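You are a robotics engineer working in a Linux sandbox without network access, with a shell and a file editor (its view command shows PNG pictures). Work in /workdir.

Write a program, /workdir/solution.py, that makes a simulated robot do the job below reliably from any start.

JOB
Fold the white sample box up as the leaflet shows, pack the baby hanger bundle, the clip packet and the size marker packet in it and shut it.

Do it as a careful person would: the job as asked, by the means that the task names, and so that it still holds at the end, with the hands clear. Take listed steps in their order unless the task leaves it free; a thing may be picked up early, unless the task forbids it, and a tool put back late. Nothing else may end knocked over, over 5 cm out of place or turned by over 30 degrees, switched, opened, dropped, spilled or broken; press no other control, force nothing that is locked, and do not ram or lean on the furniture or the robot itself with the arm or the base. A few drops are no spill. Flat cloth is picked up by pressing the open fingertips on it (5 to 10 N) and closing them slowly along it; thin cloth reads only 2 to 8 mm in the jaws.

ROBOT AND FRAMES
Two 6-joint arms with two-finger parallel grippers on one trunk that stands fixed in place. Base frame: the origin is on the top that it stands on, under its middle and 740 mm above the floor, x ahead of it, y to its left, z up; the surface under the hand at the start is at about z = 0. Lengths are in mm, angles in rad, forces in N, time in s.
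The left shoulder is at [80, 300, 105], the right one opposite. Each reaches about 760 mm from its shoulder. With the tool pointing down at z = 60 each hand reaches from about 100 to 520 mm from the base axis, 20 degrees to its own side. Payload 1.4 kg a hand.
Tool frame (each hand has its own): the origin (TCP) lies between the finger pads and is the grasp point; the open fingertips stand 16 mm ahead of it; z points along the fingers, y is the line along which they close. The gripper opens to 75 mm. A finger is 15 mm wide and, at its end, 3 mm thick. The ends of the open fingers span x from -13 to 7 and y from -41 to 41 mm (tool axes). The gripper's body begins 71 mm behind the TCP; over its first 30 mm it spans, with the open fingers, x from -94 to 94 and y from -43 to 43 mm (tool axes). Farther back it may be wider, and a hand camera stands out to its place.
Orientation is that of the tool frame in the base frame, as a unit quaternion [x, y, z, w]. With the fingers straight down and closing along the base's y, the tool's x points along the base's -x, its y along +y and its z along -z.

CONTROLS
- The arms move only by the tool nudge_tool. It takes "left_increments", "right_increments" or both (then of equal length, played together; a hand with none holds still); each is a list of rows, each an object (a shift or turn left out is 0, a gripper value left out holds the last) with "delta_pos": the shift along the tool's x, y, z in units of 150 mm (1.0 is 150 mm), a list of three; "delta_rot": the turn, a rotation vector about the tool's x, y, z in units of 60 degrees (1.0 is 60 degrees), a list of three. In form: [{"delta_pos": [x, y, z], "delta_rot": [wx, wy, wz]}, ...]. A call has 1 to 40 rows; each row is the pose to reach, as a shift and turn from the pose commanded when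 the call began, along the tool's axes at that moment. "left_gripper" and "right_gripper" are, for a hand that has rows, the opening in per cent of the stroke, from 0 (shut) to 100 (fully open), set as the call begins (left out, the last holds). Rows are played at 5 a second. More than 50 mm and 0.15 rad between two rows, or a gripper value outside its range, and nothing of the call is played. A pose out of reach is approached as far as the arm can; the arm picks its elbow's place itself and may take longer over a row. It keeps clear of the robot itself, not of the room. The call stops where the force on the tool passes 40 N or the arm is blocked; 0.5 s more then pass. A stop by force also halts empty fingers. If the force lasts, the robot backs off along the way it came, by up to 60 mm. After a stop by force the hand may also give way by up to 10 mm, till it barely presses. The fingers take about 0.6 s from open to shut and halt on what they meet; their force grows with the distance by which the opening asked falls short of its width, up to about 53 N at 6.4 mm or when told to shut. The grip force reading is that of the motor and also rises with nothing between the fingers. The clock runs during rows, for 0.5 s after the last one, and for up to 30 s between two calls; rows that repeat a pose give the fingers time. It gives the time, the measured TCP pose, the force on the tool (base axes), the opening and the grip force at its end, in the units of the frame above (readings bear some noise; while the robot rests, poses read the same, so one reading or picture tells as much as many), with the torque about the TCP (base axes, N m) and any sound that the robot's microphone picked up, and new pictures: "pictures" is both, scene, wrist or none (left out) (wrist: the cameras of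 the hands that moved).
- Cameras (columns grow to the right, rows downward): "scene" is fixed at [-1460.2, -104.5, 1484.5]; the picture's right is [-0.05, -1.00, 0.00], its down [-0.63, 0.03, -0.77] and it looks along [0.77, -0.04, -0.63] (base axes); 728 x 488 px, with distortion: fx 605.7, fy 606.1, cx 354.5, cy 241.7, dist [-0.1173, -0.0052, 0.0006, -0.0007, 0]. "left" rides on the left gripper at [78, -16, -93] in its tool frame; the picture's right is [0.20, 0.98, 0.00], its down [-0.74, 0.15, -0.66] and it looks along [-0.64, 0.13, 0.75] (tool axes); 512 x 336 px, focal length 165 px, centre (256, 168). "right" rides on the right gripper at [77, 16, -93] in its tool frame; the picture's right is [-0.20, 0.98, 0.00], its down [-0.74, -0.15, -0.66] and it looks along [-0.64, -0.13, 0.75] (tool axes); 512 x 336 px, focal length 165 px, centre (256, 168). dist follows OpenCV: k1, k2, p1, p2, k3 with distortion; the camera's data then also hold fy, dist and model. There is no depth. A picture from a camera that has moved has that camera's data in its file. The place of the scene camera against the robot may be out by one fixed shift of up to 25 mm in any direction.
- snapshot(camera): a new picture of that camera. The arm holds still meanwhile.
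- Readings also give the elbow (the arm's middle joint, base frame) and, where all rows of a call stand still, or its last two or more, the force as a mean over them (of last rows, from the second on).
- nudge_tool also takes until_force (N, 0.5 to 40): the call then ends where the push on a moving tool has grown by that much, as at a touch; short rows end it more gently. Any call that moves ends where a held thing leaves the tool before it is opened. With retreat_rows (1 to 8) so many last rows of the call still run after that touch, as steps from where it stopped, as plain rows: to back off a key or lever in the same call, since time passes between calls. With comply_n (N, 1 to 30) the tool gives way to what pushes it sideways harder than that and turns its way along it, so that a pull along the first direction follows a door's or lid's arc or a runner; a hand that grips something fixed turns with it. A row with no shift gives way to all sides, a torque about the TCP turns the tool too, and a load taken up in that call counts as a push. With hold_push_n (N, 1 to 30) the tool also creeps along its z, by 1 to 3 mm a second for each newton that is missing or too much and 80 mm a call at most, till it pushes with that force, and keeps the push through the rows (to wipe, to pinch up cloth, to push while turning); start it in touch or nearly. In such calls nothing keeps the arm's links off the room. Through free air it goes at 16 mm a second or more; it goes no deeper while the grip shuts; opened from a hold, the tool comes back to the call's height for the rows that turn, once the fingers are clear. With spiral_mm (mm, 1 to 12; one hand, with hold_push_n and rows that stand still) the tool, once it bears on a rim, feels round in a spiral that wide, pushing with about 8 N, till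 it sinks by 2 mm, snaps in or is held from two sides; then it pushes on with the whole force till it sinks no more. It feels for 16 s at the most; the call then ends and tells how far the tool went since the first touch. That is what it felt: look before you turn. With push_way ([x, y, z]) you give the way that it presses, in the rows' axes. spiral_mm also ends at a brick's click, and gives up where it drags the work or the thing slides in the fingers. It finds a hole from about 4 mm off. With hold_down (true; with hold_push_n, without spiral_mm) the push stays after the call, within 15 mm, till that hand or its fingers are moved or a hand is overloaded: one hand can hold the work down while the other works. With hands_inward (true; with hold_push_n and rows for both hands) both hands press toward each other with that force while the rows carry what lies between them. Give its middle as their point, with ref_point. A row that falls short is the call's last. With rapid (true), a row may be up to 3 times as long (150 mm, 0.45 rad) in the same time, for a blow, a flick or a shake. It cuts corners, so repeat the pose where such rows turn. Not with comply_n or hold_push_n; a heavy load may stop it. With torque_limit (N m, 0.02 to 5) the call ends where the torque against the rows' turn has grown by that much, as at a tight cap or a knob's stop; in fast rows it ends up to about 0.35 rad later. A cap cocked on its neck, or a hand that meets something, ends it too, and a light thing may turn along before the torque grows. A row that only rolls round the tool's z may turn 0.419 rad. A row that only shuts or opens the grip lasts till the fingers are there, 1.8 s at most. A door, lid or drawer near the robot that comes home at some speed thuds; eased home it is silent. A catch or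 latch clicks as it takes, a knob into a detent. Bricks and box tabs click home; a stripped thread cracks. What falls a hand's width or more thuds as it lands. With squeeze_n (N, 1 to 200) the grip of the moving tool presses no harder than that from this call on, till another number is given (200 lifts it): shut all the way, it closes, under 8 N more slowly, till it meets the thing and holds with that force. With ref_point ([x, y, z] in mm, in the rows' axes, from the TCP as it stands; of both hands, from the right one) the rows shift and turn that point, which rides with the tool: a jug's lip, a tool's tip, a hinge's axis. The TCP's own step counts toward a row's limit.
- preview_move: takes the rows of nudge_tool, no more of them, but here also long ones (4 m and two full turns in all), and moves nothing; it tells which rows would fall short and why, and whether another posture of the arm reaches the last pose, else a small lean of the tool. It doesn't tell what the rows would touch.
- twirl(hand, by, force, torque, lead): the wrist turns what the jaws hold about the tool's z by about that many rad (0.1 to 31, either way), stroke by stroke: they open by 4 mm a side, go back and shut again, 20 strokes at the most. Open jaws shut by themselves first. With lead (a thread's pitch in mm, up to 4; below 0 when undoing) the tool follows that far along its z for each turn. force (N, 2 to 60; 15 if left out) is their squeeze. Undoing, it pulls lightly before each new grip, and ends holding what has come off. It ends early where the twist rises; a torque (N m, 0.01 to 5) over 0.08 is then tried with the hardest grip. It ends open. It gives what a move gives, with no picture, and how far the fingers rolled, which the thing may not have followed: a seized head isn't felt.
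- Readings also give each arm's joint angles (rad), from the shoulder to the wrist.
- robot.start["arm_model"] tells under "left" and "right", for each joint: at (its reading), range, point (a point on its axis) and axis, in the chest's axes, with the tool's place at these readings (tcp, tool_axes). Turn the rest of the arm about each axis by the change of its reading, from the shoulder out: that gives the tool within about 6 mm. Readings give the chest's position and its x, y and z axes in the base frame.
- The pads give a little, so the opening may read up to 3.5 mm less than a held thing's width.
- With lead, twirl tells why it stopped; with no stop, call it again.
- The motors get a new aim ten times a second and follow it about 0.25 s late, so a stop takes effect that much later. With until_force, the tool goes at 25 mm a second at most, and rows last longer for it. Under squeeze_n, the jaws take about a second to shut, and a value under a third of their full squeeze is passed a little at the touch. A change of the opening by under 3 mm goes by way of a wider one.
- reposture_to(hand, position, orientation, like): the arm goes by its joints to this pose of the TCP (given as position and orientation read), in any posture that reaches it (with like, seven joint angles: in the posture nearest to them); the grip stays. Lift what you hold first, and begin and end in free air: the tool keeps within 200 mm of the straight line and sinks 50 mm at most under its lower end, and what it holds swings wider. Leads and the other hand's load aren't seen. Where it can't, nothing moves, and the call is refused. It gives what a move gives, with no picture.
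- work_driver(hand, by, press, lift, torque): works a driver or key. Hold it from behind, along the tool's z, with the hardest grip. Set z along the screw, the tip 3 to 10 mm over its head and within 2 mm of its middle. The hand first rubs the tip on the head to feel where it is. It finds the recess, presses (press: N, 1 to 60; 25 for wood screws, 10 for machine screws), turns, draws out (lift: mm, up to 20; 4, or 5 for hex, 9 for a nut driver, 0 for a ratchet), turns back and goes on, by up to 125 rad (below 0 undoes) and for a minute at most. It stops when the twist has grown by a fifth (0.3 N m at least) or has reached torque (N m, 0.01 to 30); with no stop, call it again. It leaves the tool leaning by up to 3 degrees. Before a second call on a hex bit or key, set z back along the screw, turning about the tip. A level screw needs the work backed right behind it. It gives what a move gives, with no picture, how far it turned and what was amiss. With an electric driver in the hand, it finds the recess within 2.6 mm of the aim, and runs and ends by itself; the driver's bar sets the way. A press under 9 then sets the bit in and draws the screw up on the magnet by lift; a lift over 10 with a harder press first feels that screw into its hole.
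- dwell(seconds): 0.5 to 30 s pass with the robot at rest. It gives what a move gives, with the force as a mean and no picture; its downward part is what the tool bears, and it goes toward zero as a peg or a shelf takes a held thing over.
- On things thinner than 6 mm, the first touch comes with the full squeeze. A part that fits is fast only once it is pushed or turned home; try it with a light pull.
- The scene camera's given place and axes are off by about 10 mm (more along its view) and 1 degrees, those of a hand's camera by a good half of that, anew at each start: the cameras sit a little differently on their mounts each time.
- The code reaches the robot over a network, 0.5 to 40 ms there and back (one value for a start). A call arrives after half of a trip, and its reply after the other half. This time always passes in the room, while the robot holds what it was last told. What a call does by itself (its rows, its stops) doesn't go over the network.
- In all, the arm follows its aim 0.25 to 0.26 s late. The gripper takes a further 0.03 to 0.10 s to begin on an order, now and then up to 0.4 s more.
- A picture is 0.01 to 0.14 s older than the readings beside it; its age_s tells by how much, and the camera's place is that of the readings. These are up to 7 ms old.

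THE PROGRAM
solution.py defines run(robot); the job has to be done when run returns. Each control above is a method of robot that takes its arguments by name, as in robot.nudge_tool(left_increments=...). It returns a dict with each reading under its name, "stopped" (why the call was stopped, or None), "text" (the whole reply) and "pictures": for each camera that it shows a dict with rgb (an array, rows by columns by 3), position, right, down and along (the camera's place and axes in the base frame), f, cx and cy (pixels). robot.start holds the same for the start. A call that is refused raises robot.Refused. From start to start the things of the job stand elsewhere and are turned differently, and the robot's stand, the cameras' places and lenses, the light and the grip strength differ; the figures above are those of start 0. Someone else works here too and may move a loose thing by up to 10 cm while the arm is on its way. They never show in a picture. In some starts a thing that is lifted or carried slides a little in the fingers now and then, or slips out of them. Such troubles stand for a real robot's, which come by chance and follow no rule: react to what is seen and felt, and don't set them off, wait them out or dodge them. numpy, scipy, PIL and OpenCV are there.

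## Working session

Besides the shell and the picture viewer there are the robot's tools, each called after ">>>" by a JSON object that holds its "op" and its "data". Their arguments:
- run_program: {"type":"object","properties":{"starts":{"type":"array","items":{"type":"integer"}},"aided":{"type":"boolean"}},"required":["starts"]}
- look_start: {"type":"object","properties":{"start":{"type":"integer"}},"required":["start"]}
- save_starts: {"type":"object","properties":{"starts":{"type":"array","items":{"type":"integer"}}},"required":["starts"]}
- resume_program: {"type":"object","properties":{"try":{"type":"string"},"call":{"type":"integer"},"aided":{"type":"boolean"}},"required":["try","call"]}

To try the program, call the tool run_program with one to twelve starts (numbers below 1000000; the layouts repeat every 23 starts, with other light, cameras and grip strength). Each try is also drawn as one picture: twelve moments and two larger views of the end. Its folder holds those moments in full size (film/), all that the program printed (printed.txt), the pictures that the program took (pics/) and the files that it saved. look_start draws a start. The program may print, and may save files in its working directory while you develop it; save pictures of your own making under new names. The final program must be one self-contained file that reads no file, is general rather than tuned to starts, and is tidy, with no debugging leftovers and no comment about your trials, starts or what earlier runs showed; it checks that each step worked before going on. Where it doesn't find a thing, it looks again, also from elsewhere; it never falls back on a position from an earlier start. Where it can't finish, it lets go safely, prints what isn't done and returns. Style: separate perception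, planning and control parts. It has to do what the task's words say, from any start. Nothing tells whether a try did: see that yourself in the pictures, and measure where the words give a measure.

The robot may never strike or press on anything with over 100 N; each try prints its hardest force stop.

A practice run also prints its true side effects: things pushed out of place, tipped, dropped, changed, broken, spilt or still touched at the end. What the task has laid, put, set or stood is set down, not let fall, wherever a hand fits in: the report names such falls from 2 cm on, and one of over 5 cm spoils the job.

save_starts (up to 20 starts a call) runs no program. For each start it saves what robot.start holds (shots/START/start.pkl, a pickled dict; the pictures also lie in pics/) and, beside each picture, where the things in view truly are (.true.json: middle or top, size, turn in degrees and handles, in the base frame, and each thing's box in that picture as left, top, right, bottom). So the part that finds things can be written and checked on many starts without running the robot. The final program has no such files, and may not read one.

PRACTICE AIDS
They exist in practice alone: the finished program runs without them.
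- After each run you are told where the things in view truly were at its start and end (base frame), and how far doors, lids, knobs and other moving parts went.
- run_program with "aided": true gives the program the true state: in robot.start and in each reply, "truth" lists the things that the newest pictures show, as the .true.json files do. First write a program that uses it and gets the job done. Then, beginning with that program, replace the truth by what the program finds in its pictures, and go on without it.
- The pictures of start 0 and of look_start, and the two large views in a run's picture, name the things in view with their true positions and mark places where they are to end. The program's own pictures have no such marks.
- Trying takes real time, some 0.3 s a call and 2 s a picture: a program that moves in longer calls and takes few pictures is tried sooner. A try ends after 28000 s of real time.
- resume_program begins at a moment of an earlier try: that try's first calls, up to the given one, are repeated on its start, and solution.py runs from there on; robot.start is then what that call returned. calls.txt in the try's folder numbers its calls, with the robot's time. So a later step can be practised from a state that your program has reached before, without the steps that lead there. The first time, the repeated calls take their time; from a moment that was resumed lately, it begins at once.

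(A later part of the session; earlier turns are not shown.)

```bash
cd /workdir && cat src/g_job.py && cat src/f_skills.py
```

```text
# ======================================================================================
# The job
# ======================================================================================

FRONT_PLACE = work_place(497, -85, 47)
BACK_PLACE = work_place(520, -65, 50)
WING_PLACE = work_place(700, -85, 50)
TUCK_PLACE = work_place(600, -45, 30)
PACKING_PLACE = work_place(535, -35, 30)
CLOSING_PLACE = work_place(435, -35, 27)
PARKING_PLACE = work_place(150, 225, 0)
RELAY_PLACE = work_place(125, 140, 0)
READY = dict.fromkeys(CREASES, 90.0) | {'back wall': SWING_REST, 'lid': 0.0}


class Job:
    def __init__(self, rig):
        self.rig, self.world = rig, rig.world
        self.eyes = Eyes(rig)
        self.hands = Hands(rig, self.eyes)
        self.moves = []

    def steps(self):
        return [('find the box and the things', self.find_all), ('make room for the box', self.make_room),
                ('fold the sides up', self.fold_sides), ('crease the inner wall', self.crease_inner_wall),
                ('fold the front ears in', self.fold_front_ears), ('fold the front wall up', self.fold_front_wall),
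                ('roll the inner wall over', self.lock_front), ('fold the back ears in', self.fold_back_ears),
                ('fold the wings', self.fold_wings), ('fold the tuck', self.fold_tuck),
                ('fold the back wall up', self.fold_back_wall), ('pack the things', self.pack),
                ('shut the lid', self.shut)]

    def angle(self, name):
        return unrolled(self.world.box, name).angles[name]

    def attempt(self, action):
        """Do an action. After a trouble the hands let go, and another way is preferred. Tells whether it went through."""
        try:
            action()
        except Failure as trouble:
            print(f'trying again, as {trouble}')
            self.hands.shunned.append(self.hands.chosen)
            self.hands.let_go()
            return False
        return True

    def repeat(self, done, action, check, tries):
        """Repeat an action, and a look at what it did, till a condition holds. Tells whether it came to that."""
        for _ in range(tries):
            if done():
                break
            if self.attempt(action):
                self.hands.shunned.clear()
            if not self.attempt(check):
                check()
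        return done()

    def until(self, done, action, check, tries):
        if not self.repeat(done, action, check, tries):
            raise Failure(f'{tries} tries did not do it')

    def fold(self, name, wanted, action, tries, watch=(), slack=0):
        """Repeat an action till a crease is seen to be folded by an angle; after two tries a little less will do."""
        def check():
            self.eyes.look(dict.fromkeys(watch, 20) | {name: 60})

        self.repeat(lambda: self.angle(name) >= wanted, action, check, 2)
        self.until(lambda: self.angle(name) >= wanted - slack, action, check, tries - 2)

    def bring(self, wanted, actions):
        """Slide the box to where some actions are in reach."""
        world = self.world
        goal = choose_place(world, world.box, wanted, actions)
        self.until(lambda: np.all(np.less(gap(world.box.place, goal), (16, 5))), lambda: self.hands.slide(goal),
                   self.eyes.look, 8)

    def find_all(self):
        self.eyes.survey()
        for name in ITEMS:
            if not self.eyes.spot(name, self.eyes.surveyed):
                self.eyes.search(name)

    def footprints(self):
        """The box as it lies and at the places where it will lie next, each with a margin."""
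        box, later = self.world.box, dict.fromkeys(SIDES + FRONT, 90.0)
        if box.angles['back wall'] > 10:
            return [(box.folded({'back wall': 0.0}), 15.0)]
        if box.angles['front wall'] < 45:
            return [(box, 15.0), (Box(FRONT_PLACE), 35.0)]
        return [(box, 15.0), (Box(WING_PLACE, later), 50.0), (Box(TUCK_PLACE, later), 40.0),
                (Box(PACKING_PLACE, READY).swung(0), 65.0)]

    def move_item(self, name, packing=False):
        """One move that brings a thing into the box, or else to a spot from which the right hand can do that."""
        world, arms = self.world, self.rig.arms
        start, box = world.items[name], world.box if packing else Box(PACKING_PLACE, READY)
        if packing and packing_cost(world, name, start, box) < POOR + 3 * self.moves.count(name):
            self.hands.rest(arms['left'])
            return self.hands.transfer(arms['right'], name, packed_places(box, name))
        self.moves += [name] * packing
        sights = [card_sight(view, world.errors) for view in self.eyes.surveyed if view.hand]
        spots = parking_places(world, sights, name, self.footprints(), RELAY_PLACE if packing else PARKING_PLACE, box)
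        costs = {hand: transfer_choice(world, hand, name, start, *spots).best(world, alone=True)[0] for hand in HANDS}
        hand = min(HANDS, key=lambda each: min(costs[each], 2 * POOR) + np.linalg.norm(start[:3, 3] - ARM_BASE[each]) / 50)
        self.hands.rest(arms[other_hand(hand)])
        if costs[hand] < POOR or costs[hand] < min(3 * POOR, drag_choice(world, hand, name).best(world)[0]):
            return self.hands.transfer(arms[hand], name, *spots)
        return self.hands.drag(arms[hand], name)

    def make_room(self, fetch=False):
        """Park the things that lie in the box's way; with fetch also those that the box would cut off."""
        def clear(name):
            points = self.world.item_points(name)
            beyond_box = apply(inverse(self.world.box.place), points)[:, 1].max() < -100
            return not (fetch and beyond_box) and all(box_distance(points, box).min() > margin - 10
                                                      for box, margin in self.footprints())

        for name in ITEMS:
            self.until(lambda: clear(name), lambda: self.move_item(name), lambda: None, 6)
        self.hands.rest(self.hands.left)

    def lift(self, name, least):
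        self.fold(name, least, lambda: self.hands.stroke(name), 8, slack=4)

    def fold_sides(self):
        """Lift the sides that are in reach, so that the box can be slid by them to where the rest is in reach."""
        costs = {name: lifting_cost(self.world, self.world.box, name) for name in SIDES}
        self.lift(min(SIDES, key=costs.get), 48)
        self.bring(FRONT_PLACE, sides_choices)
        for name in sorted(SIDES, key=self.angle):
            self.lift(name, 48)
        for name in SIDES:
            self.fold(name, 84, lambda: self.hands.bend_side(name), 4, slack=2)

    def crease_inner_wall(self):
        def stroke():
            self.bring(FRONT_PLACE, front_choices)
            self.hands.stroke('inner wall')

        self.fold('inner wall', 55, stroke, 9, slack=2)

    def fold_ears(self, names):
        for name in names[::-1]:
            self.fold(name, 79, lambda: self.hands.bend_ear(name), 8, slack=4)

    def fold_front_ears(self):
        self.eyes.look(dict.fromkeys(FRONT_EARS, 30))
        self.fold_ears(FRONT_EARS)

    def fold_front_wall(self):
        self.fold('front wall', 12, self.hands.break_front, 4, ['inner wall'])
        self.fold('front wall', 38, self.hands.raise_front, 4, ['inner wall'], slack=4)

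    def lock_front(self):
        """The tabs are heard to click home, and the front wall is then seen to stay up."""
        def roll():
            if self.angle('front wall') < 30:
                self.fold_front_wall()
            self.hands.roll_inner_wall()

        def check():
            clicked = self.world.box.locked
            self.eyes.look({'front wall': 60} | ({} if clicked else {'inner wall': 45}))
            if self.angle('front wall') > (68 if clicked else 82):
                self.hands.expect(LATCHED)
                self.eyes.look()

        self.until(lambda: self.world.box.locked, roll, check, 6)

    def fold_back_ears(self):
        self.eyes.look(dict.fromkeys(BACK_EARS, 30))
        self.bring(BACK_PLACE, lambda box: ears_choices(box, BACK_EARS) + [pin_choice(box)])
        self.fold_ears(BACK_EARS)
        self.hands.rest(self.hands.left)

    def fold_wings(self):
        self.make_room(fetch=True)
        self.bring(WING_PLACE, lambda box: [choice(box, name) for name in WINGS for choice in (stroke_choice, wing_choice)])
        for name in WINGS[::-1]:
            self.lift(name, 46)
            self.fold(name, 86, lambda: self.hands.bend_wing(name), 4, slack=2)

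    def fold_tuck(self):
        self.bring(TUCK_PLACE, lambda box: [stroke_choice(box, 'tuck')])
        self.lift('tuck', 55)

    def fold_back_wall(self):
        self.bring(PACKING_PLACE, raising_choices)
        self.fold('back wall', 22, self.hands.raise_lid, 5, slack=6)

    def packed(self, name, slack):
        """Whether a thing lies on the floor of the box, where it leaves room for the wings and the tuck."""
        x, y = apply(inverse(self.world.box.place), self.world.item_points(name))[:, :2].T
        return np.abs(x).max() < 104 + slack and y.min() > -79 - slack and y.max() < 87 + slack

    def pack(self):
        for name in ITEMS:
            move = functools.partial(self.move_item, name, packing=True)
            self.until(lambda: self.packed(name, 7), move, lambda: None, 8)
            self.repeat(lambda: self.packed(name, 0), move, lambda: None, 1)
            self.until(lambda: self.packed(name, 7), move, lambda: None, 4)

    def tuck_lid_in(self):
        """Shut the lid. The left hand stays on its hinge till it is seen to stay shut."""
        world, hands = self.world, self.hands
        if not hands.hinge_hold:
            if world.box.swing < 14:
                self.fold_back_wall()
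            hands.rest(hands.left)
            if not world.box.lid_bent:
                self.bring(CLOSING_PLACE, closing_choices)
            hands.push_lid()
            self.eyes.look({'lid': 24})
        self.repeat(lambda: world.box.swing < SWING_LOW, hands.ease_hinge, lambda: self.eyes.look({'lid': 24}), 2)
        hands.tuck_in()
        self.check_lid()
        if world.box.swing > SWING_SHUT:
            hands.leave_hinge()

    def check_lid(self):
        self.eyes.look({'lid': 39, 'tuck': 54} if self.hands.hinge_hold else {'back wall': 45, 'lid': 45, 'tuck': 30})

    def shut(self):
        self.until(lambda: self.world.box.swing > SWING_SHUT and not self.hands.hinge_hold, self.tuck_lid_in, self.check_lid, 5)

    def withdraw(self):
        for action in (self.hands.leave_hinge, self.hands.let_go,
                       *(functools.partial(self.hands.rest, arm) for arm in self.rig.arms.values())):
            with contextlib.suppress(Failure):
                action()


def run(robot):
    job = Job(Rig(robot, World()))
    steps = job.steps()
    for index, (_, step) in enumerate(steps):
        try:
            step()
        except Failure as trouble:
            print(f'Gave up, as {trouble}. Not done: {", ".join(what for what, _ in steps[index:])}.')
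            break
    job.withdraw()


# ======================================================================================
# Control: what the hands do to the box and the things
# ======================================================================================

TOUCH = 4.0
FIRST_STROKE, LAST_STROKE = 25.0, 58.0


class Hands:
    """Single actions. Each ends with the hand clear of the box, and notes what it expects to have done."""

    def __init__(self, rig, eyes):
        self.rig, self.eyes, self.world = rig, eyes, rig.world
        self.left, self.right = rig.arms['left'], rig.arms['right']
        self.chosen, self.shunned, self.pin_spot, self.hinge_hold = None, [], None, None

    def choose(self, choice, alone=False):
        """The best way to do an action; the last way chosen before a trouble is shunned for a while."""
        cost, option = choice.best(self.world, alone=alone, shunned=self.shunned)
        if cost >= 1000:
            raise Failure(f'the {choice.hand} hand cannot reach where it is needed')
        self.chosen = repr(option)
        return option

    def approach(self, tool, opening):
        self.right.travel(tool, opening)
        self.eyes.glance('right')

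    def expect(self, angles):
        self.world.box = self.world.box.folded(angles)

    def pinch(self):
        """Shut the right hand on card."""
        self.right.stay(opening=0, hold=3)
        if not 0.8 < self.right.opening < 8:
            raise Failure('the jaws did not shut on the card')

    def back_off(self, arm):
        """Let go of whatever a hand holds or presses on, and draw it back."""
        if arm.pushing:
            arm.stay()
        if arm.tool[2, 3] < 110 or self.world.room(arm.hand, arm.joints, arm.opening) < 5:
            arm.stay(opening=min(STROKE, arm.opening + 22), hold=2)
            ways = [shift(z=up) @ arm.aim @ shift(z=-back) for up, back in ((25, 45), (0, 50), (0, 30), (0, 10))]
            arm.move(next((way for way in ways if joint_margin(joints_for(arm.hand, way)) > 2), arm.aim), speed=70)

    def let_go(self):
        """After a trouble: draw the hands back as far as they will go. The left one stays if it pins the box."""
        pinning = self.hinge_hold or self.left.opening < 2 and self.left.tool[2, 3] < 30
        for arm in (self.right,) if pinning else (self.right, self.left):
            with contextlib.suppress(Failure):
                self.back_off(arm)

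    def lift_off(self, arm):
        if arm.pushing:
            arm.stay()
        if arm.tool[2, 3] < 40:
            arm.move(shift(z=35) @ arm.aim)

    def rest(self, arm):
        if travel_cost(rest_posture(arm.hand), arm.goal) > 0.05:
            self.lift_off(arm)
            arm.travel(rest_posture(arm.hand), STROKE)

    def pin(self):
        """The left hand presses on the flat lid, or on the hinge that it stands on, and stays there."""
        if self.hinge_hold:
            return self.persist(self.left.stay, push=self.hinge_hold, hold=1)
        arm, (spot, pitch) = self.left, self.pin_spot
        tool = reaching('left', apply(self.world.box.place, (*spot, CARD)), pitch)
        if gap(tool, arm.tool)[0] > 20:
            self.lift_off(arm)
            arm.travel(shift(z=30) @ tool, 0)
            arm.move(shift(z=-8) @ tool, speed=35)
        self.persist(arm.move, tool, push=(-PIN_FORCE * Z, FINGERTIP), hold=1)

    def pin_for(self, choice):
        """Pin the box, out of the way of an action of the right hand. Gives the best way to do that action."""
        world = self.world
        if not self.left.pushing or choice.best(world)[0] > choice.best(world, alone=True)[0] + 1:
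            self.pin_spot = self.choose(pin_choice(world.box).leaving_room(world, choice, 10), alone=True)
            self.pin()
        return self.choose(choice)

    def persist(self, action, *arguments, **options):
        """Go on with a move of a hand that is stopped only because card snaps or slides along its fingers."""
< truncated lines 333-459 >
...ase, behind_inner_wall(box), 72, 0, STROKE), STROKE)
        arm.move(style.tool(crease, behind_inner_wall(box), 20, 0, STROKE), speed=60)
        arm.move(style.tool(crease, 5, 10, 0, STROKE), speed=60, push=(1.5 * inward, FINGERTIP))
        arm.move(style.tool(crease, -7, 1.5, 0, STROKE), speed=40, push=(2 * inward - 2 * Z, FINGERTIP))
        push = style.pressing(PRESS + 1, 63)
        arm.stay(push=push)
        self.persist(arm.move, style.stroking(crease, 0, 63), opening=0, squeeze=16, push=push, hold=6)
        with contextlib.suppress(Stopped):
            for tilt, hold in ((19, 0), (31, 0), (42, 12)):
                if arm.opening > 48:
                    arm.move(style.stroking(crease, tilt, arm.opening + 2), spin=25, push=push, hold=hold)
            if arm.opening > 48:
                arm.move(style.stroking(crease, 20, arm.opening + 2), push=style.pressing(8, 63))
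            arm.stay(push=style.pressing(2, 63))
        arm.move(style.tool(crease, -3, 6, 18, STROKE), opening=STROKE, hold=2)
        arm.move([style.tool(crease, 8, 14, 10, STROKE), style.tool(crease, 22, 95, 5, STROKE)])
        self.expect({'front wall': 20})

    def raise_front(self):
        """Stand the front wall up against the ears by its inner wall."""
        arm, box = self.right, self.world.box
        style, steps, force = self.pin_for(front_choice(box)), front_raising(box), np.zeros(3)
        self.approach(holding_front(style, box, *steps[0], 66), 60)
        arm.move(holding_front(style, box, *steps[0]), speed=60)
        self.pinch()
        for step in steps[1:]:
            force = arm.follow(holding_front(style, box, *step), force, 6, speed=50, spin=25)
        arm.stay(push=(force, FINGERTIP))
        self.rig.wait(6)
        arm.move([holding_front(style, box, 68, 126), holding_front(style, box, 48, 112)], speed=50)
        arm.stay(opening=24, hold=1)
        arm.move(holding_front(style, box, 48, 112, 72))
        self.expect({'front wall': 47, 'wall top': 8, 'inner wall': 56})

    def roll_inner_wall(self):
        """Push the inner wall over the ears, squeeze the double wall and press on it till the tabs click home."""
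        arm, box = self.right, self.world.box
        style, crease, force = self.pin_for(roll_choice(box)), box.crease('front wall'), np.zeros(3)
        first, *steps = rolling(box)
        self.approach(shift(z=30) @ style.tool(crease, *first), first[-1])
        arm.move(style.tool(crease, *first), speed=60)
        for *place, width in steps:
            jaws = {'speed': 50} if abs(width - arm.opening) < 2 else {'speed': 25, 'opening': width * (width > 10)}
            force = self.persist(arm.follow, style.tool(crease, *place, width), force, 15, style.inner(width), hold=2, **jaws)
        self.rig.clicks = 0
        if apply(arm.tool, FINGERTIP)[2] < 48 and 5 < arm.opening < 24:
            self.press_wall_top(style)
        self.persist(arm.stay, opening=40, hold=2)
        arm.move(shift(z=65) @ arm.aim)
        self.expect(LATCHED if self.rig.clicks else {'front wall': 55, 'wall top': 35, 'inner wall': 75})

    def press_wall_top(self, style):
        """With the double wall between the jaws, the gripper's body presses on it till both tabs have clicked home and
        its creases have set. The pads would take the load by their friction, so they hold it lightly and are levered up."""
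        arm, box, asked = self.right, self.world.box, DOUBLE_WALL - 0.8
        for _ in range(7):
            self.persist(arm.stay, opening=24, hold=1)
            self.persist(arm.move, [straddling(style, box, 24, 25, 0.2), straddling(style, box, 24, 25, 1)], speed=60)
            self.persist(arm.move, straddling(style, box, 10, 22, 1), opening=asked, hold=6)
            for force, lever, hold in ((18, 0, 2), (27, 20, 3), (30, 45, 6), (30, 70, 10)):
                if self.rig.clicks < 2:
                    self.persist(arm.stay, push=(-force * Z, PALM - lever * X), hold=hold)
            asked = np.clip(asked + np.clip(DOUBLE_WALL - arm.opening, -0.6, 0.6), 7.5, DOUBLE_WALL)
            if self.rig.clicks >= 2:
                self.persist(arm.stay, opening=13, push=(-30 * Z, PALM - 20 * X), hold=38)
            elif arm.opening < DOUBLE_WALL:
                self.persist(arm.stay, squeeze=3, push=(-30 * Z, PALM - 45 * X), hold=10)
            self.persist(arm.move, shift(z=9) @ arm.aim, hold=1)
            if self.rig.clicks >= 2:
                break

    def take_wall(self, style, name):
        box = self.world.box
        self.approach(wall_tool(style, box, name, 84), 36 + max(0.0, 72 - box.angles[name]))
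        self.right.move(wall_tool(style, box, name), speed=60)
        self.pinch()

    def slide(self, goal):
        """Slide the box by one of its sides toward a place, as far as one grip will take it."""
        box = self.world.box
        self.rest(self.left)
        name, style, route = plan_carry(self.world, box, box_route(self.world, box, goal))
        self.take_wall(style, name)
        self.right.move([wall_tool(style, box.moved(place), name) for place in route], speed=70, spin=20, hold=1)
        self.world.box = box.moved(route[-1])
        self.right.stay(opening=28, hold=1)
        self.right.move(wall_tool(style, self.world.box, name, 86))

    def bear_lid(self, tool, force, sliding=False, **options):
        """The left hand goes to a pose against the spring of the lid, and if sliding also against its friction.
        Gives the force that this takes, in the lid's axes."""
        axes = self.world.box.panel('lid')[:3, :3]
        return self.persist(self.left.follow, tool, axes @ force, 6, ways=axes.T[2 - sliding:], hold=1, **options) @ axes

    def swing_lid(self, way, last):
        """The left fingers go under the lid and push it over."""
        box, force = self.world.box, np.zeros(3)
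        first = swing_under(box)
        for swing in [*np.linspace(first, last, int((last - first) / 12) + 2), last]:
            self.world.box = box.swung(max(swing, box.swing))
            force = self.bear_lid(way.tool(box, swing), force, speed=90)
        return force

    def get_under_lid(self, way):
        """The right hand tips the box, so that the left fingers can pass under the lying lid."""
        box = self.world.box
        name, style = self.choose(tipping_choice(box), alone=True)
        self.take_wall(style, name)
        self.left.travel(way.ready(box), 0)
        self.right.move(wall_tool(style, tipped(box), name), speed=30, spin=12, hold=2)
        self.left.move(way.tool(box, swing_under(box)), speed=60, hold=1)
        self.right.move(wall_tool(style, tipped(box, 4), name), speed=30, spin=12, hold=1)
        self.right.stay(opening=28, hold=1)
        self.right.move(wall_tool(style, box, name, 95))

    def raise_lid(self):
        """Fold the back wall up by the lid while the right hand presses on the floor, and let it spring back."""
        world, box = self.world, self.world.box
        self.rest(self.left)
        ways = lid_choice(box, SWING_RAISED)
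        tool = floor_tool(box, self.choose(floor_press_choice(box).leaving_room(world, ways, 45), alone=True))
        way = ways.best(world.with_arm('right', tool, 45))[1]
        self.get_under_lid(way)
        self.right.travel(shift(z=80) @ tool, 0)
        self.right.move(shift(z=20) @ tool)
        self.right.move(shift(z=-5) @ tool, speed=35)
        self.right.move(tool, push=(-PRESS * Z, FINGERTIP))
        self.swing_lid(way, SWING_RAISED)
        self.rig.wait(6)
        world.box = box = box.swung(SWING_REST)
        self.left.move([way.tool(box, swing) for swing in np.linspace(SWING_RAISED, swing_under(box), 6)[1:]], speed=90)
        self.left.move(way.tool(box, swing_under(box), 75), speed=70)
        self.right.stay()
        self.right.move(shift(z=80) @ tool)

    def hinge_gap(self, style):
        """How far from the hinge the outer left fingertip is, along the lid."""
        return apply(inverse(self.world.box.panel('lid')) @ self.left.tool, style.outer(ASTRIDE_OPENING))[1]

    def swing_flat_lid(self):
        """The shut left fingers swing the lid over by its far end, and slide down toward its hinge."""
        way = self.choose(lid_choice(self.world.box, SWING_OVER))
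        self.left.travel(way.ready(self.world.box), 0)
        force = self.swing_lid(way, SWING_OVER)
        for tool in sliding_down(way, self.world.box):
            force = self.bear_lid(tool, force, True, speed=50)
        return way.style, force

    def swing_bent_lid(self):
        """A lid that has been bent before is pushed by its hinge, or its wings would land on the back ears."""
        style, steps, force = self.choose(hinge_choice(self.world.box)), hinge_swings(self.world.box), np.zeros(3)
        self.left.travel(astride(style, steps[0], -6), ASTRIDE_OPENING)
        for step in steps[1:] + steps[-1:]:
            self.world.box = step
            force = self.bear_lid(astride(style, step, -6), force, speed=40, point=style.outer(ASTRIDE_OPENING))
        return style, force

    def land_on_hinge(self, style, force):
        """The inner left fingertip bears the lid, and the outer one comes down to pin the box. It has to be right by
        the hinge, or it would press the lid shut too soon."""
        box, inner = self.world.box, style.inner(ASTRIDE_OPENING)
        poised = astride(style, box, SWING_BEND - SWING_OVER)
        force = self.bear_lid(poised, force, True, point=inner, speed=45, opening=ASTRIDE_OPENING)
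        for _ in range(5):
            if abs(self.hinge_gap(style) - HINGE_GAP) > 2.5:
                force = self.bear_lid(poised, force, True, point=inner)
        self.world.box = box = box.swung(SWING_BEND)
        self.bear_lid(astride(style, box), force + 1.5 * Z, point=inner, speed=25)
        self.hinge_hold = hinge_push(style, box, np.clip(HINGE_MOMENT / max(self.hinge_gap(style), 1.0), *HINGE_FORCES))
        self.pin()

    def push_lid(self):
        """The left hand swings the lid over, and stays on its hinge; till then the right one keeps the box from sliding."""
        box = self.world.box
        stop = self.choose(stop_choice(box))
        self.approach(stop_tool(stop, box, 40), 0)
        self.right.move(stop_tool(stop, box), speed=50)
        self.land_on_hinge(*self.swing_bent_lid() if box.lid_bent else self.swing_flat_lid())
        self.persist(self.right.move, stop_tool(stop, box, 40), speed=50)

    def ease_hinge(self):
        """The left hand presses less, so that the lid rises."""
        force, point = self.hinge_hold
        self.hinge_hold = force * (1, 1, 0.7), point
        self.persist(self.left.move, shift(z=1.5) @ self.left.aim, push=self.hinge_hold, hold=2)

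    def tuck_in(self):
        """The right hand pushes the tuck back till it hangs inside the front wall, and lowers the lid. It presses the
        lid home for a while, so that its crease sets."""
        arm, box, backward = self.right, self.world.box, self.world.box.place[:3, 1]
        style, force = self.choose(tuck_choice(box)), np.zeros(3)
        outer = style.outer(TUCK_OPENING)
        self.pin()
        self.persist(arm.travel, tuck_tool(style, box, 20), TUCK_OPENING)
        for step in tucking(box):
            for _ in range(2):
                force = self.persist(arm.follow, tuck_tool(style, step), force, 10, outer, (backward, Z), speed=40, hold=1)
            if (apply(arm.aim, outer) - apply(arm.tool, outer)) @ backward > 8:
                self.expect({'lid': SWING_IN - 90})
                raise Failure('the tuck is caught on the front wall')
        self.world.box = box.folded({'tuck': 90.0}).swung(180)
        for swing, press in ((SWING_IN + 2, 2), (175, 4), (180, 6)):
            self.persist(arm.move, lid_pressed(style, box, swing), speed=25, push=style.pressing(press, TUCK_OPENING), hold=1)
        self.persist(arm.stay, push=(-14 * Z, FINGERTIP), hold=1)
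        self.rig.wait(10)
        self.persist(arm.stay)
        self.persist(arm.move, shift(*55 * Z - 20 * backward) @ lid_pressed(style, box, 180), speed=40)

    def leave_hinge(self):
        if self.hinge_hold:
            self.hinge_hold = None
            self.persist(self.left.stay)
            self.persist(self.left.move, shift(*25 * self.world.box.place[:3, 1] + 50 * Z) @ self.left.aim, speed=50)

    def hover(self, arm, name, targets, dislikes):
        """Go above a thing and look at it, till the hand stands right for it. Gives the grip and the target."""
        world = self.world
        for _ in range(4):
            before = world.items[name]
            style, index = self.choose(transfer_choice(world, arm.hand, name, before, targets, dislikes))
            arm.travel(item_tool(arm.hand, style, name, before, HOVER), item_opening(name))
            seen = self.eyes.check(arm.hand, name)
            if np.all(np.less(gap(before, world.items[name]), (14, 12))):
                if seen:
                    return style, targets[index]
                self.shunned += [self.chosen] * 3
        raise Failure(f'the {name} does not stay where it is seen')

    def transfer(self, arm, name, targets, dislikes=None):
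        """Pick a thing up and set it down at one of the targets."""
        world, item = self.world, ITEMS[name]
        style, target = self.hover(arm, name, targets, dislikes)
        start, tool = world.items[name], functools.partial(item_tool, arm.hand, style, name)
        arm.move([tool(start, 32), tool(start)], speed=70, hold=1)
        arm.stay(opening=0, squeeze=25, hold=6)

        def check_hold():
            if not item.width / 2 - 1.5 < arm.opening < item.width + 12:
                raise Failure(f'the {name} is not in the hand')

        check_hold()
        arm.move(tool(start, HOVER), speed=90)
        check_hold()
        load = apply(inverse(tool(np.eye(4))), outline_points(item.shape, 40.0) * (1, 1, 0))
        arm.travel(tool(target, HOVER), load=load)
        check_hold()
        world.items[name] = target
        arm.move(tool(target), speed=60, hold=1)
        arm.stay(opening=arm.opening + 13, hold=2)
        arm.move(tool(target, HOVER), speed=90)
        arm.stay(opening=STROKE, hold=1)
        self.eyes.check(arm.hand, name)

    def drag(self, arm, name):
        """Slide a thing to where it can be gripped."""
        world = self.world
        self.eyes.inspect(arm.hand, name)
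        _, point, way, *slant = self.choose(drag_choice(world, arm.hand, name))
        arm.travel(reaching(arm.hand, point + 45 * Z, *slant), 0)
        arm.move(reaching(arm.hand, point, *slant), speed=50, hold=1)
        arm.move([reaching(arm.hand, point + share * way, *slant) for share in (0.5, 1)], speed=50, hold=1)
        arm.move([reaching(arm.hand, point + way - 8 * unit(way) + height * Z, *slant) for height in (2, 55)], speed=70)
        world.items[name] = shift(*way) @ world.items[name]
        self.eyes.inspect(arm.hand, name)
```

```bash
cd /workdir && sed -n 76,215p src/f_skills.py
```

```text
            arm.move(shift(z=-8) @ tool, speed=35)
        self.persist(arm.move, tool, push=(-PIN_FORCE * Z, FINGERTIP), hold=1)

    def pin_for(self, choice):
        """Pin the box, out of the way of an action of the right hand. Gives the best way to do that action."""
        world = self.world
        if not self.left.pushing or choice.best(world)[0] > choice.best(world, alone=True)[0] + 1:
            self.pin_spot = self.choose(pin_choice(world.box).leaving_room(world, choice, 10), alone=True)
            self.pin()
        return self.choose(choice)

    def persist(self, action, *arguments, **options):
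        """Go on with a move of a hand that is stopped only because card snaps or slides along its fingers."""
        pinned = self.left.pushing and action.__self__ is self.right
        for _ in range(9):
            with contextlib.suppress(Stopped):
                if pinned and not self.left.pushing:
                    self.pin()
                return action(*arguments, **options)
        raise Stopped('a hand is stopped again and again')

    def level(self, style, crease, tilt, opening):
        """Tilt the pressing hand till both fingertips bear, or the outer one would miss a flat edge. Gives the tilt."""
        arm, last = self.right, 0.0
        for _ in range(6):
            arm.move(style.stroking(crease, tilt, opening), push=style.pressing(PRESS, opening), hold=1)
            force, moment = crease[:3, :3].T @ arm.force, 1000 * crease[:3, :3].T @ arm.moment
            balance = (moment[0] - FINGERTIP[2] * force[1]) / max(force[2], 5.0) / (opening / 2 + 1.5)
            if -0.7 < balance < 0.55 or last * balance < 0:
                break
            tilt, last = tilt + 0.7 * np.sign(balance), balance
        return tilt

    def roll_up(self, style, crease, length, now, top):
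        """One fingertip presses by a crease, the other takes the panel's edge, and the hand rolls inward.
        Tells whether the edge stayed on the finger. On flat card the jaws close no further than is needed for that,
        or they would drag the box along."""
        arm, span, flat = self.right, length * cosd(now), now < 15
        opening, tilt = min(STROKE, span + 12 + min(now, 8)), -2.7 * flat
        asked = span - (10 if top <= FIRST_STROKE else 18) if flat else 0.0
        push, held = style.pressing(PRESS, span), False
        arm.stay(opening=opening)
        arm.land(style.stroking(crease, tilt, opening), crease[:3, 1])
        with contextlib.suppress(Stopped):
            if flat:
                tilt = self.level(style, crease, tilt, opening)
            else:
                arm.stay(push=push)
            self.persist(arm.move, style.stroking(crease, tilt, span + (2 if flat else -8)), opening=asked, squeeze=17,
                         push=push, hold=5)
            if flat and arm.opening > asked + 1.5:
                tilt = FIRST_STROKE
                arm.move([style.stroking(crease, angle, span + 2) for angle in (2, 8, tilt)], spin=25, push=push)
            held = arm.opening > asked + 1.2
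            while held and tilt < (top if arm.opening > 12 else 38):
                tilt = min(top if arm.opening > 12 else 38, tilt + 20)
                arm.move(style.stroking(crease, tilt, arm.opening + 2, -1), spin=25, push=push)
                held = arm.opening > asked + 1.2
            if held:
                self.rig.wait(2)
            if held and arm.opening < 12:
                tilt = -3
                arm.move(style.stroking(crease, tilt, 3), spin=25, push=(-TOUCH * Z, FINGERTIP))
            arm.stay(push=style.pressing(TOUCH, arm.opening))
        if not held:
            arm.move(style.tool(crease, -3, 10, tilt, arm.opening), speed=70, hold=1)
        arm.move(style.tool(crease, -3, 9, tilt, STROKE), opening=STROKE, speed=70, hold=1)
        above = 25 if top <= FIRST_STROKE else length + 20
        arm.move([style.tool(crease, -5, 25, 0.7 * tilt, STROKE), style.tool(crease, -3, above, 0, STROKE)])
        return held

    def stroke(self, name):
        """Lift a lying panel further. A short stroke first raises the edge of flat card, so that it can be taken well."""
        box, length = unrolled(self.world.box, name), PANELS[name].length
        style, crease, now = self.choose(stroke_choice(box, name)), box.crease(name), box.angles[name]
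        self.approach(style.tool(crease, -3, 22 + length * sind(now), 0, STROKE), STROKE)
        raised = now >= 7 or any(self.roll_up(style, crease, length, 0, FIRST_STROKE) for _ in range(3))
        held = raised and self.roll_up(style, crease, length, max(now, 8), LAST_STROKE)
        self.world.box = box.folded({name: now + 6 if not held else 35 if now < 15 else max(now + 5, 58)})

    def take_panel(self, style, name, radius):
        """Grip a raised panel with the fingers in line with it. Gives the angle at which it is then held."""
        box, length = self.world.box, PANELS[name].length
        now, crease = box.angles[name], box.crease(name)
        angle = max(now, min(now + 22, 72))
        self.approach(style.holding(crease, angle, length + 24), 34 + 2 * length * sind(angle - now) / 1.5)
        self.right.move(style.holding(crease, angle, radius), speed=60)
        self.pinch()
        return angle

    def leave_panel(self, style, name, angle):
        self.expect({name: angle})
        self.right.stay(opening=24, hold=1)
        self.right.move(style.holding(self.world.box.crease(name), angle, PANELS[name].length + 28))

    def bend_side(self, name):
        """Fold a raised side far over, so that it stands upright when it has sprung back."""
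        arm, crease = self.right, self.world.box.crease(name)
        style = self.choose(side_choice(self.world.box, name))
        first = self.take_panel(style, name, SIDE_GRIP)
        over = SIDE_OVER + (6 if first > 76 else 0)
        arm.move([style.holding(crease, first + share * (over - first), SIDE_GRIP, 4 * share)
                  for share in np.linspace(0.2, 1, 5)], push=(-3 * Z, FINGERTIP), hold=1)
        self.rig.wait(8)
        arm.move([style.holding(crease, angle, SIDE_GRIP) for angle in np.linspace(over, 86, 4)[1:]])
        self.leave_panel(style, name, 86)

    def bend_wing(self, name):
        arm, crease = self.right, self.world.box.crease(name)
        style = self.choose(wing_choice(self.world.box, name))
        first = self.take_panel(style, name, WING_GRIP)
        arm.move([style.holding(crease, angle, WING_GRIP) for angle in np.linspace(first, 90 + WING_TILT, 5)[1:]],
                 spin=25, push=(-3 * Z, FINGERTIP))
        arm.move(wing_pressed(style, crease), opening=WING_OPENING, speed=25, push=(-9 * Z, FINGERTIP), hold=3)
        self.rig.wait(6)
        arm.move([style.holding(crease, angle, WING_GRIP) for angle in (135, 115, 95)])
        self.leave_panel(style, name, 91)

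    def bend_ear(self, name):
        arm, box = self.right, self.world.box
        way, now = self.pin_for(ear_choice(box, name)), box.angles[name]
        first, final = now + way.askew, way.end == EAR_OVER
        self.approach(way.tool(box, name, now, -14, way.askew), 40 + way.askew)
        arm.move(way.tool(box, name, now, 28, way.askew), speed=60)
        arm.move(way.tool(box, name, first), opening=0, hold=1)
        self.pinch()
        arm.move([way.tool(box, name, angle) for angle in np.linspace(first, way.end + 2, 8)[1:]], hold=1)
        if final:
            self.rig.wait(9 if now > 68 else 5)
        rest = max(ear_rest(way.end), first)
        arm.move([way.tool(box, name, angle) for angle in np.linspace(way.end, rest, 4)[1:]])
        arm.stay(opening=20, hold=1)
        arm.move(way.tool(box, name, rest, -16))
        self.expect({name: rest})

    def break_front(self):
        """Bend the front wall's crease for the first time, as in a stroke."""
        arm, box = self.right, self.world.box
        style, crease, inward = self.pin_for(break_choice(box)), box.crease('front wall'), box.place[:3, 1]
        self.approach(style.tool(crease, behind_inner_wall(box), 72, 0, STROKE), STROKE)
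```

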